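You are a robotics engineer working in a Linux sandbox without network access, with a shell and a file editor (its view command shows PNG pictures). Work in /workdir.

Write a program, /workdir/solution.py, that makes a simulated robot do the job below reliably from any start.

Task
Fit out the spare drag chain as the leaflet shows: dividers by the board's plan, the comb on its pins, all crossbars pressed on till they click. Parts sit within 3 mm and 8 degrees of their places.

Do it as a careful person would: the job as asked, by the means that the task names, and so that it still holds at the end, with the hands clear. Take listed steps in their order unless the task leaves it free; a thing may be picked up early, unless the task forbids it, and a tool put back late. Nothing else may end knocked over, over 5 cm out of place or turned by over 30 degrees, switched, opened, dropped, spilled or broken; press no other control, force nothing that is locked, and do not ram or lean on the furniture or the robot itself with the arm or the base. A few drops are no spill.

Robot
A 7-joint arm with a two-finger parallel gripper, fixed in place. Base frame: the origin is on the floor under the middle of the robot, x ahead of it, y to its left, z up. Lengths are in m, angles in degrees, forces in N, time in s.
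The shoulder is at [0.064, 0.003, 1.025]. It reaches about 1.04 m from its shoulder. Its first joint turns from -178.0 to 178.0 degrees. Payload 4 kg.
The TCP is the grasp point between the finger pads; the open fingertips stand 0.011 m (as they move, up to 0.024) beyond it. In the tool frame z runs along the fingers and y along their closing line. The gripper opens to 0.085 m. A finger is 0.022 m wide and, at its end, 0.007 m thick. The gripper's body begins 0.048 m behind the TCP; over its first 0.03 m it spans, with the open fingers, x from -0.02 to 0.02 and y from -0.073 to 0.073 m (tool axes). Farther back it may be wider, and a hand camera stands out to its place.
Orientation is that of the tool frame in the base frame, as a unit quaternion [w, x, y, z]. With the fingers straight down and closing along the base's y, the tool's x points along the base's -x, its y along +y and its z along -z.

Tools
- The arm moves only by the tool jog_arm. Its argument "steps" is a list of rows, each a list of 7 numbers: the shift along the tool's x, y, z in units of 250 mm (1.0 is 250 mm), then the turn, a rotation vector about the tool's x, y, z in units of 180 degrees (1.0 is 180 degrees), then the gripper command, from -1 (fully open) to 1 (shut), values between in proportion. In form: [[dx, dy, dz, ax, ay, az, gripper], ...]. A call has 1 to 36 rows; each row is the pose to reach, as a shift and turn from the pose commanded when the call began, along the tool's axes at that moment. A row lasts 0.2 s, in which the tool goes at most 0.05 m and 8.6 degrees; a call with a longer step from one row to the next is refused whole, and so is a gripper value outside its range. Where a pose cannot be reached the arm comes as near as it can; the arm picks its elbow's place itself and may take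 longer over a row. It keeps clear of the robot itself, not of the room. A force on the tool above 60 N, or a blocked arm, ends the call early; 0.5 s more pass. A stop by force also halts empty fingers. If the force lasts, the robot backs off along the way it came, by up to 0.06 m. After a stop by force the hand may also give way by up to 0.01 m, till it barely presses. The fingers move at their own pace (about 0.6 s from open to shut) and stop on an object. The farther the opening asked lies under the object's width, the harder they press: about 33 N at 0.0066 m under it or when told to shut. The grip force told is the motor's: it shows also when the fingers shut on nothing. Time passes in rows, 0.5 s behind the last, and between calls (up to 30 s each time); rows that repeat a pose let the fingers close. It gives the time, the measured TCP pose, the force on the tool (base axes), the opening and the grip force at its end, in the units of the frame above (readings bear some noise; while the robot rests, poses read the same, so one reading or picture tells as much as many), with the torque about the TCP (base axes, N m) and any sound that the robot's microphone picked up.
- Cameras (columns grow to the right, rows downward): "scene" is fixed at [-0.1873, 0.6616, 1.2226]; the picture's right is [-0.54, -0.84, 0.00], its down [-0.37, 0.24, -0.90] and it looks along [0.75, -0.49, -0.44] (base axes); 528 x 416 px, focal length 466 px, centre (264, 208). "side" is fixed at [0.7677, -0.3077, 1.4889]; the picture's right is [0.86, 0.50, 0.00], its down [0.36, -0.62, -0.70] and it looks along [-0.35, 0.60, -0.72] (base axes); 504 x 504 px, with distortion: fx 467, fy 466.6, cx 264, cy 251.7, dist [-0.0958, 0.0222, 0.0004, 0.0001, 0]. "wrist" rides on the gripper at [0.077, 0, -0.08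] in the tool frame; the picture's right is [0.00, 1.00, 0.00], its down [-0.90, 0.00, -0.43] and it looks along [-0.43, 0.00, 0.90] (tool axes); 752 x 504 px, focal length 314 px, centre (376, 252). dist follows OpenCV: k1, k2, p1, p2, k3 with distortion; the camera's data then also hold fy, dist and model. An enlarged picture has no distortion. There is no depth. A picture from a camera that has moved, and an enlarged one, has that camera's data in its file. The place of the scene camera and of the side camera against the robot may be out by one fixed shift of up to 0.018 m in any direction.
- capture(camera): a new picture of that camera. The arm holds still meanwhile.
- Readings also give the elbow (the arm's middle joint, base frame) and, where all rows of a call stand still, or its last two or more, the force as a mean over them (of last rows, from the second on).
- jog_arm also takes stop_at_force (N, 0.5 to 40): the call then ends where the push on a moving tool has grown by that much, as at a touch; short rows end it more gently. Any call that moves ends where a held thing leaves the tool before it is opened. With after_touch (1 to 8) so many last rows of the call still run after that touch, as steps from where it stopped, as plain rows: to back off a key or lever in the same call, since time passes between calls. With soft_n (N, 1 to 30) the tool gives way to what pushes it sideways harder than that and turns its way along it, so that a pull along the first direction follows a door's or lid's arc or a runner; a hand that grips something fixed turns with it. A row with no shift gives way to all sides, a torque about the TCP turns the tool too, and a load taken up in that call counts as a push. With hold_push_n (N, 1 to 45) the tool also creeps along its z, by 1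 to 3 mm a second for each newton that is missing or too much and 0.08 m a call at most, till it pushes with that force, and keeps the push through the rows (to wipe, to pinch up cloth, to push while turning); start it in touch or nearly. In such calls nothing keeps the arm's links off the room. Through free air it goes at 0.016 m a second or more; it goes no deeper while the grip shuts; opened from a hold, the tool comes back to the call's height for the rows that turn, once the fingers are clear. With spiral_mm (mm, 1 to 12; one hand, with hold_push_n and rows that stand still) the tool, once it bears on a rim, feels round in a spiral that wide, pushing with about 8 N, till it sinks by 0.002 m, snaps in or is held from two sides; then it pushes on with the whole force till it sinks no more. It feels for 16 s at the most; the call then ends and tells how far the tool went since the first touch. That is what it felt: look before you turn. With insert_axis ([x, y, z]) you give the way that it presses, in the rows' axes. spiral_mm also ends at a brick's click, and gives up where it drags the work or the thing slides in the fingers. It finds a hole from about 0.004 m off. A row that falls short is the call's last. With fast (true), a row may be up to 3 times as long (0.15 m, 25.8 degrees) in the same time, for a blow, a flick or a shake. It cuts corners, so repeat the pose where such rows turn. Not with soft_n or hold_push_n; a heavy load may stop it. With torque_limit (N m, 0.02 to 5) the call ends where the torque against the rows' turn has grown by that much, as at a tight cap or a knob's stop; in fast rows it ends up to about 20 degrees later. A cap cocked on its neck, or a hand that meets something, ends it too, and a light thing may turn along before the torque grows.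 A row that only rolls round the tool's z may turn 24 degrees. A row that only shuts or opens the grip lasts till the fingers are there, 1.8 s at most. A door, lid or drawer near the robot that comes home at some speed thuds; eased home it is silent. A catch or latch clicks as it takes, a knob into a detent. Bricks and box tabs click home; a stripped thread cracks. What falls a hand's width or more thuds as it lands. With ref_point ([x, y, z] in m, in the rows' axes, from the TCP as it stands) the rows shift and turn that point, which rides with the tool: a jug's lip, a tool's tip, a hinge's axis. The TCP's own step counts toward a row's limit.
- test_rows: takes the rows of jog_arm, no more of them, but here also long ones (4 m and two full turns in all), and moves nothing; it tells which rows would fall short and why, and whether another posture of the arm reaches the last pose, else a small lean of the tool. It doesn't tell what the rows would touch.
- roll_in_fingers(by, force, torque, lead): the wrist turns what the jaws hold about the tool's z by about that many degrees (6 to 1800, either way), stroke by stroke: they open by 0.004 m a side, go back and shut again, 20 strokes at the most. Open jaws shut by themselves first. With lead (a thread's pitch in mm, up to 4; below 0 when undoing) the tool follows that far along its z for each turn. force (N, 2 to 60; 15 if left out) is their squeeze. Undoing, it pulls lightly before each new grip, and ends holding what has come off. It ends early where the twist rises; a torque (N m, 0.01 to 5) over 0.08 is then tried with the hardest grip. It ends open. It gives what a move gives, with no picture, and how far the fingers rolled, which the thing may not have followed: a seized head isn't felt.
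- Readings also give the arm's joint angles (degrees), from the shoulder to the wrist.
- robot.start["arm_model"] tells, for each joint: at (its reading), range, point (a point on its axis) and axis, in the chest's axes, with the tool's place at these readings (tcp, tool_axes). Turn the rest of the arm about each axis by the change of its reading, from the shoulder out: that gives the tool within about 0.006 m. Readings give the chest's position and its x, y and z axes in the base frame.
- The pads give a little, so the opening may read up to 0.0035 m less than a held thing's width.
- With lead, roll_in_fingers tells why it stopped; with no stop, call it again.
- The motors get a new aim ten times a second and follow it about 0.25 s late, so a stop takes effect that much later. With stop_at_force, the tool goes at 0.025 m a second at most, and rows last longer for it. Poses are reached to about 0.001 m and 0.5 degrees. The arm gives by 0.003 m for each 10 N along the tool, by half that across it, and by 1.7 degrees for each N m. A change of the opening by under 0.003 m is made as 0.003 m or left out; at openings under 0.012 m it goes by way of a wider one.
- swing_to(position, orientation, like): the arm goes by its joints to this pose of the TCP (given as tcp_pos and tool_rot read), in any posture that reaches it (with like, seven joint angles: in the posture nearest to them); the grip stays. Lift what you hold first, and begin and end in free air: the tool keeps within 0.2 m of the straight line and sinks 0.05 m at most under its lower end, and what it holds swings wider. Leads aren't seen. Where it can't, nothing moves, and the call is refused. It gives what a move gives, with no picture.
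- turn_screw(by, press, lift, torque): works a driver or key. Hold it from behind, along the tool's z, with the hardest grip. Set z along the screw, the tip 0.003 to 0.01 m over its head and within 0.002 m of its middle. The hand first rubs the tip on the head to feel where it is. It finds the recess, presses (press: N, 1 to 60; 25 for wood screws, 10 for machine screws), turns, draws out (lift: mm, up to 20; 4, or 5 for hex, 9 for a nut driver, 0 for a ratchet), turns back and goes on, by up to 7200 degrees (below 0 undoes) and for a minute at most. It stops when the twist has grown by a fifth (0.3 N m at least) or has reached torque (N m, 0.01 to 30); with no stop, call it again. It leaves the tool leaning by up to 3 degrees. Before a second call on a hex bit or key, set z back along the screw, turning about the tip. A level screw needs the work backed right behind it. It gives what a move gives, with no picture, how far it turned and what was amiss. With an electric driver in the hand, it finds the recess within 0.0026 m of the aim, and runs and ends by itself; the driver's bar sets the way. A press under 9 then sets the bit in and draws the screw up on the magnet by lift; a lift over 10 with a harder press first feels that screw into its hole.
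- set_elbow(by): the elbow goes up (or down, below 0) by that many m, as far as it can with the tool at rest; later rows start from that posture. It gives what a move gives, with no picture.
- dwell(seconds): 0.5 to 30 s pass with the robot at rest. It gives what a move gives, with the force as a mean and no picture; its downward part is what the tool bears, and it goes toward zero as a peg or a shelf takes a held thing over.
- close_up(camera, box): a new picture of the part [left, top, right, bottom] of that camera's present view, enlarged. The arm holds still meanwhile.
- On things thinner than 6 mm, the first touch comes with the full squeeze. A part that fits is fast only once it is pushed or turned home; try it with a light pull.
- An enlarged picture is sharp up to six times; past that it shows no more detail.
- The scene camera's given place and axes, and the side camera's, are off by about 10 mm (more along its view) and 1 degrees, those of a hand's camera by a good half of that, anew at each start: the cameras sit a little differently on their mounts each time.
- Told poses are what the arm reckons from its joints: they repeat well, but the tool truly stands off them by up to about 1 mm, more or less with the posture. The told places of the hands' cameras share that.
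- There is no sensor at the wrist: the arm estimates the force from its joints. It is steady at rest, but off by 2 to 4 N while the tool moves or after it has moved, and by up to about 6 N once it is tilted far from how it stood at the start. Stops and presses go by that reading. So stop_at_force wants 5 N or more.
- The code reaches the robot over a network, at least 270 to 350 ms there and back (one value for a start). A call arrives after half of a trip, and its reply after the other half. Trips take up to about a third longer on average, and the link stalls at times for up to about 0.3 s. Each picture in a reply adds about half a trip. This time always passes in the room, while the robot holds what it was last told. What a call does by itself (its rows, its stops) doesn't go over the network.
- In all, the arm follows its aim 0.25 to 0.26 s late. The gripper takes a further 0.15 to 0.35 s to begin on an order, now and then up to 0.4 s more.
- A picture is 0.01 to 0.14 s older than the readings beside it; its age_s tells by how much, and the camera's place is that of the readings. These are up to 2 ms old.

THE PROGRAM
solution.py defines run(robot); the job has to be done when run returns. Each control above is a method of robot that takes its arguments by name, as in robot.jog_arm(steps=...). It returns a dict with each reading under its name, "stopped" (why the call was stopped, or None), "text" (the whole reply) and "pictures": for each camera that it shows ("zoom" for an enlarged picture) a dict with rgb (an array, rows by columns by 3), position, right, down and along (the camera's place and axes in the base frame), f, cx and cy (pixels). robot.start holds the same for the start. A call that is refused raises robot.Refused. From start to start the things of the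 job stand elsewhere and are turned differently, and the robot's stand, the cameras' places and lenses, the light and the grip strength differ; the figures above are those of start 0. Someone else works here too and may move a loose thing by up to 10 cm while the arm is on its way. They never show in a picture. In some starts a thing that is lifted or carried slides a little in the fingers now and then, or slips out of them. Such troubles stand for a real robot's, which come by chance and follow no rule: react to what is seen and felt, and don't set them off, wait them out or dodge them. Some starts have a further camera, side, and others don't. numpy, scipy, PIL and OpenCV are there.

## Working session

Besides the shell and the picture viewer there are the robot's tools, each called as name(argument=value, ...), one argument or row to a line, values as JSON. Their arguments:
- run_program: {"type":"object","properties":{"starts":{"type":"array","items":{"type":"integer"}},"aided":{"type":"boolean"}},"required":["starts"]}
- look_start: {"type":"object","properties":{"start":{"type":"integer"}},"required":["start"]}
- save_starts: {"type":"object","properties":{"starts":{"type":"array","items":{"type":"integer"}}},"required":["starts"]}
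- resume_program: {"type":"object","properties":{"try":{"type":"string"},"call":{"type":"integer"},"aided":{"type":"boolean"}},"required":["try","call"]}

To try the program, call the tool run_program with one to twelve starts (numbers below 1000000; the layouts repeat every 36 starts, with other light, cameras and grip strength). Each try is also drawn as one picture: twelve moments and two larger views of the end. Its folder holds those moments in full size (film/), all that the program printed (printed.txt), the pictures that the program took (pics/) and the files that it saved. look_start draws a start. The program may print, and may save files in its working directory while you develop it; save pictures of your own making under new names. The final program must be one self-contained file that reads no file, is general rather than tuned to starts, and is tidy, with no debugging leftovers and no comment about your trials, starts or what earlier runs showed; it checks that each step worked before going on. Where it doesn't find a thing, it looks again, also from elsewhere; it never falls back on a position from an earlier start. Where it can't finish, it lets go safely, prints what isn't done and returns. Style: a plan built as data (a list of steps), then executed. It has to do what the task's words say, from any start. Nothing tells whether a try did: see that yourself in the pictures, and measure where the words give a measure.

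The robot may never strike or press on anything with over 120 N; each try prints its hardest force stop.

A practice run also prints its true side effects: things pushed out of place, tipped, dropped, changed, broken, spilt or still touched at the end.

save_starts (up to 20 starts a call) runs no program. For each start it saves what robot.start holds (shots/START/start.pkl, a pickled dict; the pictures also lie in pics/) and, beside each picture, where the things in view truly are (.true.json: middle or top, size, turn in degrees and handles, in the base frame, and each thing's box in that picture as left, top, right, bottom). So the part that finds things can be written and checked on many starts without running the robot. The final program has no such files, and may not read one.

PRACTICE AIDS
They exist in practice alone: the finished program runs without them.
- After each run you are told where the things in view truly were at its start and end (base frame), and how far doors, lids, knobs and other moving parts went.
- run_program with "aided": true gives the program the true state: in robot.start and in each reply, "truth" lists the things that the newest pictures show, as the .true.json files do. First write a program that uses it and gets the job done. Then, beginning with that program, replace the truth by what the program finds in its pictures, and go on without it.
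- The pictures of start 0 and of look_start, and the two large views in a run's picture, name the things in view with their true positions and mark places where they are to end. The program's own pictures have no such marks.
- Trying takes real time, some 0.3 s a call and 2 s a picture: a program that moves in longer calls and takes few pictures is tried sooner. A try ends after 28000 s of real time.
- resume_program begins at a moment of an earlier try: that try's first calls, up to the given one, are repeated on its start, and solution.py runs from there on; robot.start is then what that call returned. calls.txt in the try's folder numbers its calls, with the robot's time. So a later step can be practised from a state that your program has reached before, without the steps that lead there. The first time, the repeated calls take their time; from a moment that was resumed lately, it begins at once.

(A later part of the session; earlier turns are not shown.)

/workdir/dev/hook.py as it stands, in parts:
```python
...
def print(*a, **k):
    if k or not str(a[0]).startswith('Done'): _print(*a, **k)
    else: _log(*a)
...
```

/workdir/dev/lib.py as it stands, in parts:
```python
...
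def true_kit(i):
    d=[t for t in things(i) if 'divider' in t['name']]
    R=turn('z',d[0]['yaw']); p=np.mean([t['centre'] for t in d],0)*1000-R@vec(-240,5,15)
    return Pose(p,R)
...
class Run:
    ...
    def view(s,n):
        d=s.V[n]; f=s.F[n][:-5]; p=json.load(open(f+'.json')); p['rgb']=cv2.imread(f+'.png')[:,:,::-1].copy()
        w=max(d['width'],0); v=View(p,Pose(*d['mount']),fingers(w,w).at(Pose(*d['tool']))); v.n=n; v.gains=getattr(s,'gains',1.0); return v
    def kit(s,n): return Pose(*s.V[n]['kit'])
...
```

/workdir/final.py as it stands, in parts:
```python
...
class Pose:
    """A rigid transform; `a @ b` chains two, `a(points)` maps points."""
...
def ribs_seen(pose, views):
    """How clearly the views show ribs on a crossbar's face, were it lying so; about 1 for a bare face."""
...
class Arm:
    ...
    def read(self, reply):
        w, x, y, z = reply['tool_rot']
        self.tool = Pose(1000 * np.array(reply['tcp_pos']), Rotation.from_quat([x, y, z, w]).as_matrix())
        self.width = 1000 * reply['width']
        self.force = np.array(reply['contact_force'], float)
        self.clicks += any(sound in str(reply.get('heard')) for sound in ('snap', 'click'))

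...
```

```bash
cd /workdir && cat > dev/t10.py <<'EOF'
exec(open('dev/lib.py').read())
import re
for d in sorted(glob.glob(f'runs/{sys.argv[1]}_start*')):
    R=Run(d[5:]); i=int(d.split('start')[1]); kit=true_kit(i); last={}
    for n,v in R.V.items():
        for t in v['truth']:
            q=kit.inv()(1000*np.array(t['centre']))
            if 'divider' in t['name'] and abs(q[2]-29)<2: last[(round(q[0]/43.65+2.5),int(q[1]>40))]=(n,t['tilt'])
    out=[]
    for l in open(d+'/log.txt'):
        if 'measure_hold' in l:
            a=[np.array(x.split(),float) for x in re.findall(r'\[([-\d. ]+)\]',l.split('measure_hold')[1])]
            if np.linalg.norm(a[0])>2.6 or np.linalg.norm(a[1])>4: out.append(l.strip()[:150])
    print(d,sorted(last.items())); print('\n'.join(out[:6]))
EOF
python3 dev/t10.py 014
```

```text
runs/014_start1 [((0, 0), (381, 11)), ((0, 1), (381, 0)), ((2, 1), (381, 0)), ((3, 0), (381, 0)), ((5, 0), (381, 11)), ((5, 1), (381, 0))]
[370 694s]     measure_hold crossbar [1.7 0.3 2.2] [-0.1 -1.7 -0.1] merit 0.79  |true-est [ 0.4 -1.4 -3.2] yaw 180 tilt 1
runs/014_start13 [((0, 0), (341, 11)), ((0, 1), (341, 0)), ((2, 1), (341, 0)), ((3, 0), (341, 0)), ((5, 0), (341, 0)), ((5, 1), (177, 11))]
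[186 367s]     measure_hold divider [-0.3  0.6 -1.5] [ 5.  -0.2 -0.2] merit 0.69  |true-est [-0.3  1.7  0.3] yaw -1 tilt 4
[191 374s]     measure_hold divider [ 0.2 -0.8  3.7] [11.9 -0.  -0.1] merit 0.79  |true-est [-0.3  3.7 -3.1] yaw 0 tilt 1
runs/014_start14 [((0, 0), (415, 0)), ((0, 1), (415, 0)), ((2, 1), (415, 0)), ((3, 0), (415, 0)), ((5, 0), (415, 11)), ((5, 1), (415, 0))]
[316 586s]     measure_hold crossbar [1.7 0.4 2. ] [-0.1 -1.1  0.1] merit 0.81  |true-est [ 0.5 -2.5 -2.8] yaw -0 tilt 1
[349 657s]     measure_hold crossbar [ 0.8 -2.5  1. ] [-2.8 -0.   0.1] merit 0.95  |true-est [-1.  -0.8 -1.3] yaw -179 tilt 24
runs/014_start2 [((0, 0), (430, 11)), ((0, 1), (430, 0)), ((2, 1), (430, 0)), ((3, 0), (430, 0)), ((5, 0), (430, 0)), ((5, 1), (430, 0))]
[319 603s]     measure_hold crossbar [-3.1  0.7 -0.4] [-0.   1.5 -0. ] merit 0.77  |true-est [-0.7 -1.  -3.2] yaw 0 tilt 0
runs/014_start23 [((0, 0), (473, 0)), ((0, 1), (473, 0)), ((2, 1), (473, 0)), ((3, 0), (473, 0)), ((5, 0), (473, 0)), ((5, 1), (473, 0))]
[430 818s]     measure_hold crossbar [3.7 1.  4.1] [-0.3 -0.6  0.4] merit 0.81  |true-est [ 0.4 -1.6 -2.3] yaw 0 tilt 3
[462 878s]     measure_hold crossbar [1.7 0.8 2.2] [-0.2 -1.1 -0.1] merit 0.84  |true-est [ 1.  -0.4 -2.4] yaw 0 tilt 1
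runs/014_start3 [((0, 0), (388, 11)), ((0, 1), (388, 0)), ((2, 1), (388, 0)), ((3, 0), (388, 0)), ((5, 0), (388, 11)), ((5, 1), (388, 0))]
[244 488s]     measure_hold crossbar [ 1.1 -0.   2.7] [-0.  -2.7  0.1] merit 0.78  |true-est [-0.9 -1.3 -2.7] yaw 0 tilt 1
[311 605s]     measure_hold crossbar [ 2.1 -0.1  2.9] [-0.1 -1.5  0.3] merit 0.78  |true-est [-0.4 -0.4 -2.4] yaw 0 tilt 0
runs/014_start5 [((0, 0), (390, 0)), ((0, 1), (390, 0)), ((2, 1), (390, 0)), ((3, 0), (390, 0)), ((5, 0), (390, 0)), ((5, 1), (390, 0))]

runs/014_start6 [((0, 0), (418, 0)), ((0, 1), (418, 0)), ((2, 1), (418, 0)), ((3, 0), (418, 0)), ((5, 0), (418, 0)), ((5, 1), (418, 0))]
[279 529s]     measure_hold crossbar [-2.2  0.1  2.1] [-0.   1.6 -0. ] merit 0.81  |true-est [-0.1 -0.3 -3.4] yaw -180 tilt 1
```

```bash
cd /workdir && cat > dev/t12.py <<'EOF'
exec(open('dev/lib.py').read())
for d in sorted(glob.glob(f'runs/{sys.argv[1]}_start*')):
    R=Run(d[5:]); best={}
    for c in R.C:
        if c['kind']=='crossbar' and c['by']=='best_fit' and len(c['views'])==2:
            k=tuple(c['views'])
            if k not in best or c['merit']>best[k]['merit']: best[k]=c
    out=[]
    for k,c in best.items():
        vs=[R.view(n) for n in k]; p=Pose(*c['pose'])
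        out.append('/'.join(f'{ribs_seen(q,w) or 0:.1f}' for q,w in ((p,vs),(p,vs[:1]),(p,vs[1:]))))
    print(d,R.gains,' '.join(out))
EOF
python3 dev/t12.py 014
```

```text
runs/014_start1 [1.04 1.01 0.96] 21.7/18.2/30.2 23.2/28.1/15.8 21.9/18.9/27.0 24.6/26.3/22.1 22.5/19.9/24.9 20.1/22.2/16.6
runs/014_start13 [1.   1.02 0.98] 
runs/014_start14 [1.01 0.99 1.  ] 43.4/28.9/52.0 34.9/27.9/44.9 29.6/21.3/42.9 37.6/51.5/25.5 0.0/0.0/0.0 52.1/23.8/80.0 39.4/44.2/34.0
runs/014_start2 [0.98 1.01 1.02] 22.1/19.3/23.9 15.3/15.7/14.8 13.7/12.3/15.7 15.5/19.8/10.1 12.4/11.9/13.4 13.7/14.8/12.6
runs/014_start23 [1.05 1.01 0.95] 28.9/14.1/52.9 28.5/31.9/24.3 26.9/29.2/23.8 26.9/38.5/14.6 30.5/28.6/36.7 31.9/37.6/21.7
runs/014_start3 [0.99 1.01 1.  ] 27.9/17.6/44.8 27.2/25.2/30.6 30.5/27.9/34.3 24.3/25.9/20.7 28.8/33.1/25.9 17.6/20.2/16.1
runs/014_start5 [1.03 1.01 0.96] 11.2/17.1/7.2 9.8/10.4/8.8 10.8/12.7/8.7 12.0/13.7/10.1 14.4/14.5/14.2 13.7/7.8/19.1
runs/014_start6 [1.02 1.01 0.96] 12.5/7.1/17.5 13.2/16.9/9.1 13.3/7.3/22.4 10.7/5.8/17.5 12.9/12.0/13.8 12.3/7.0/17.1
```

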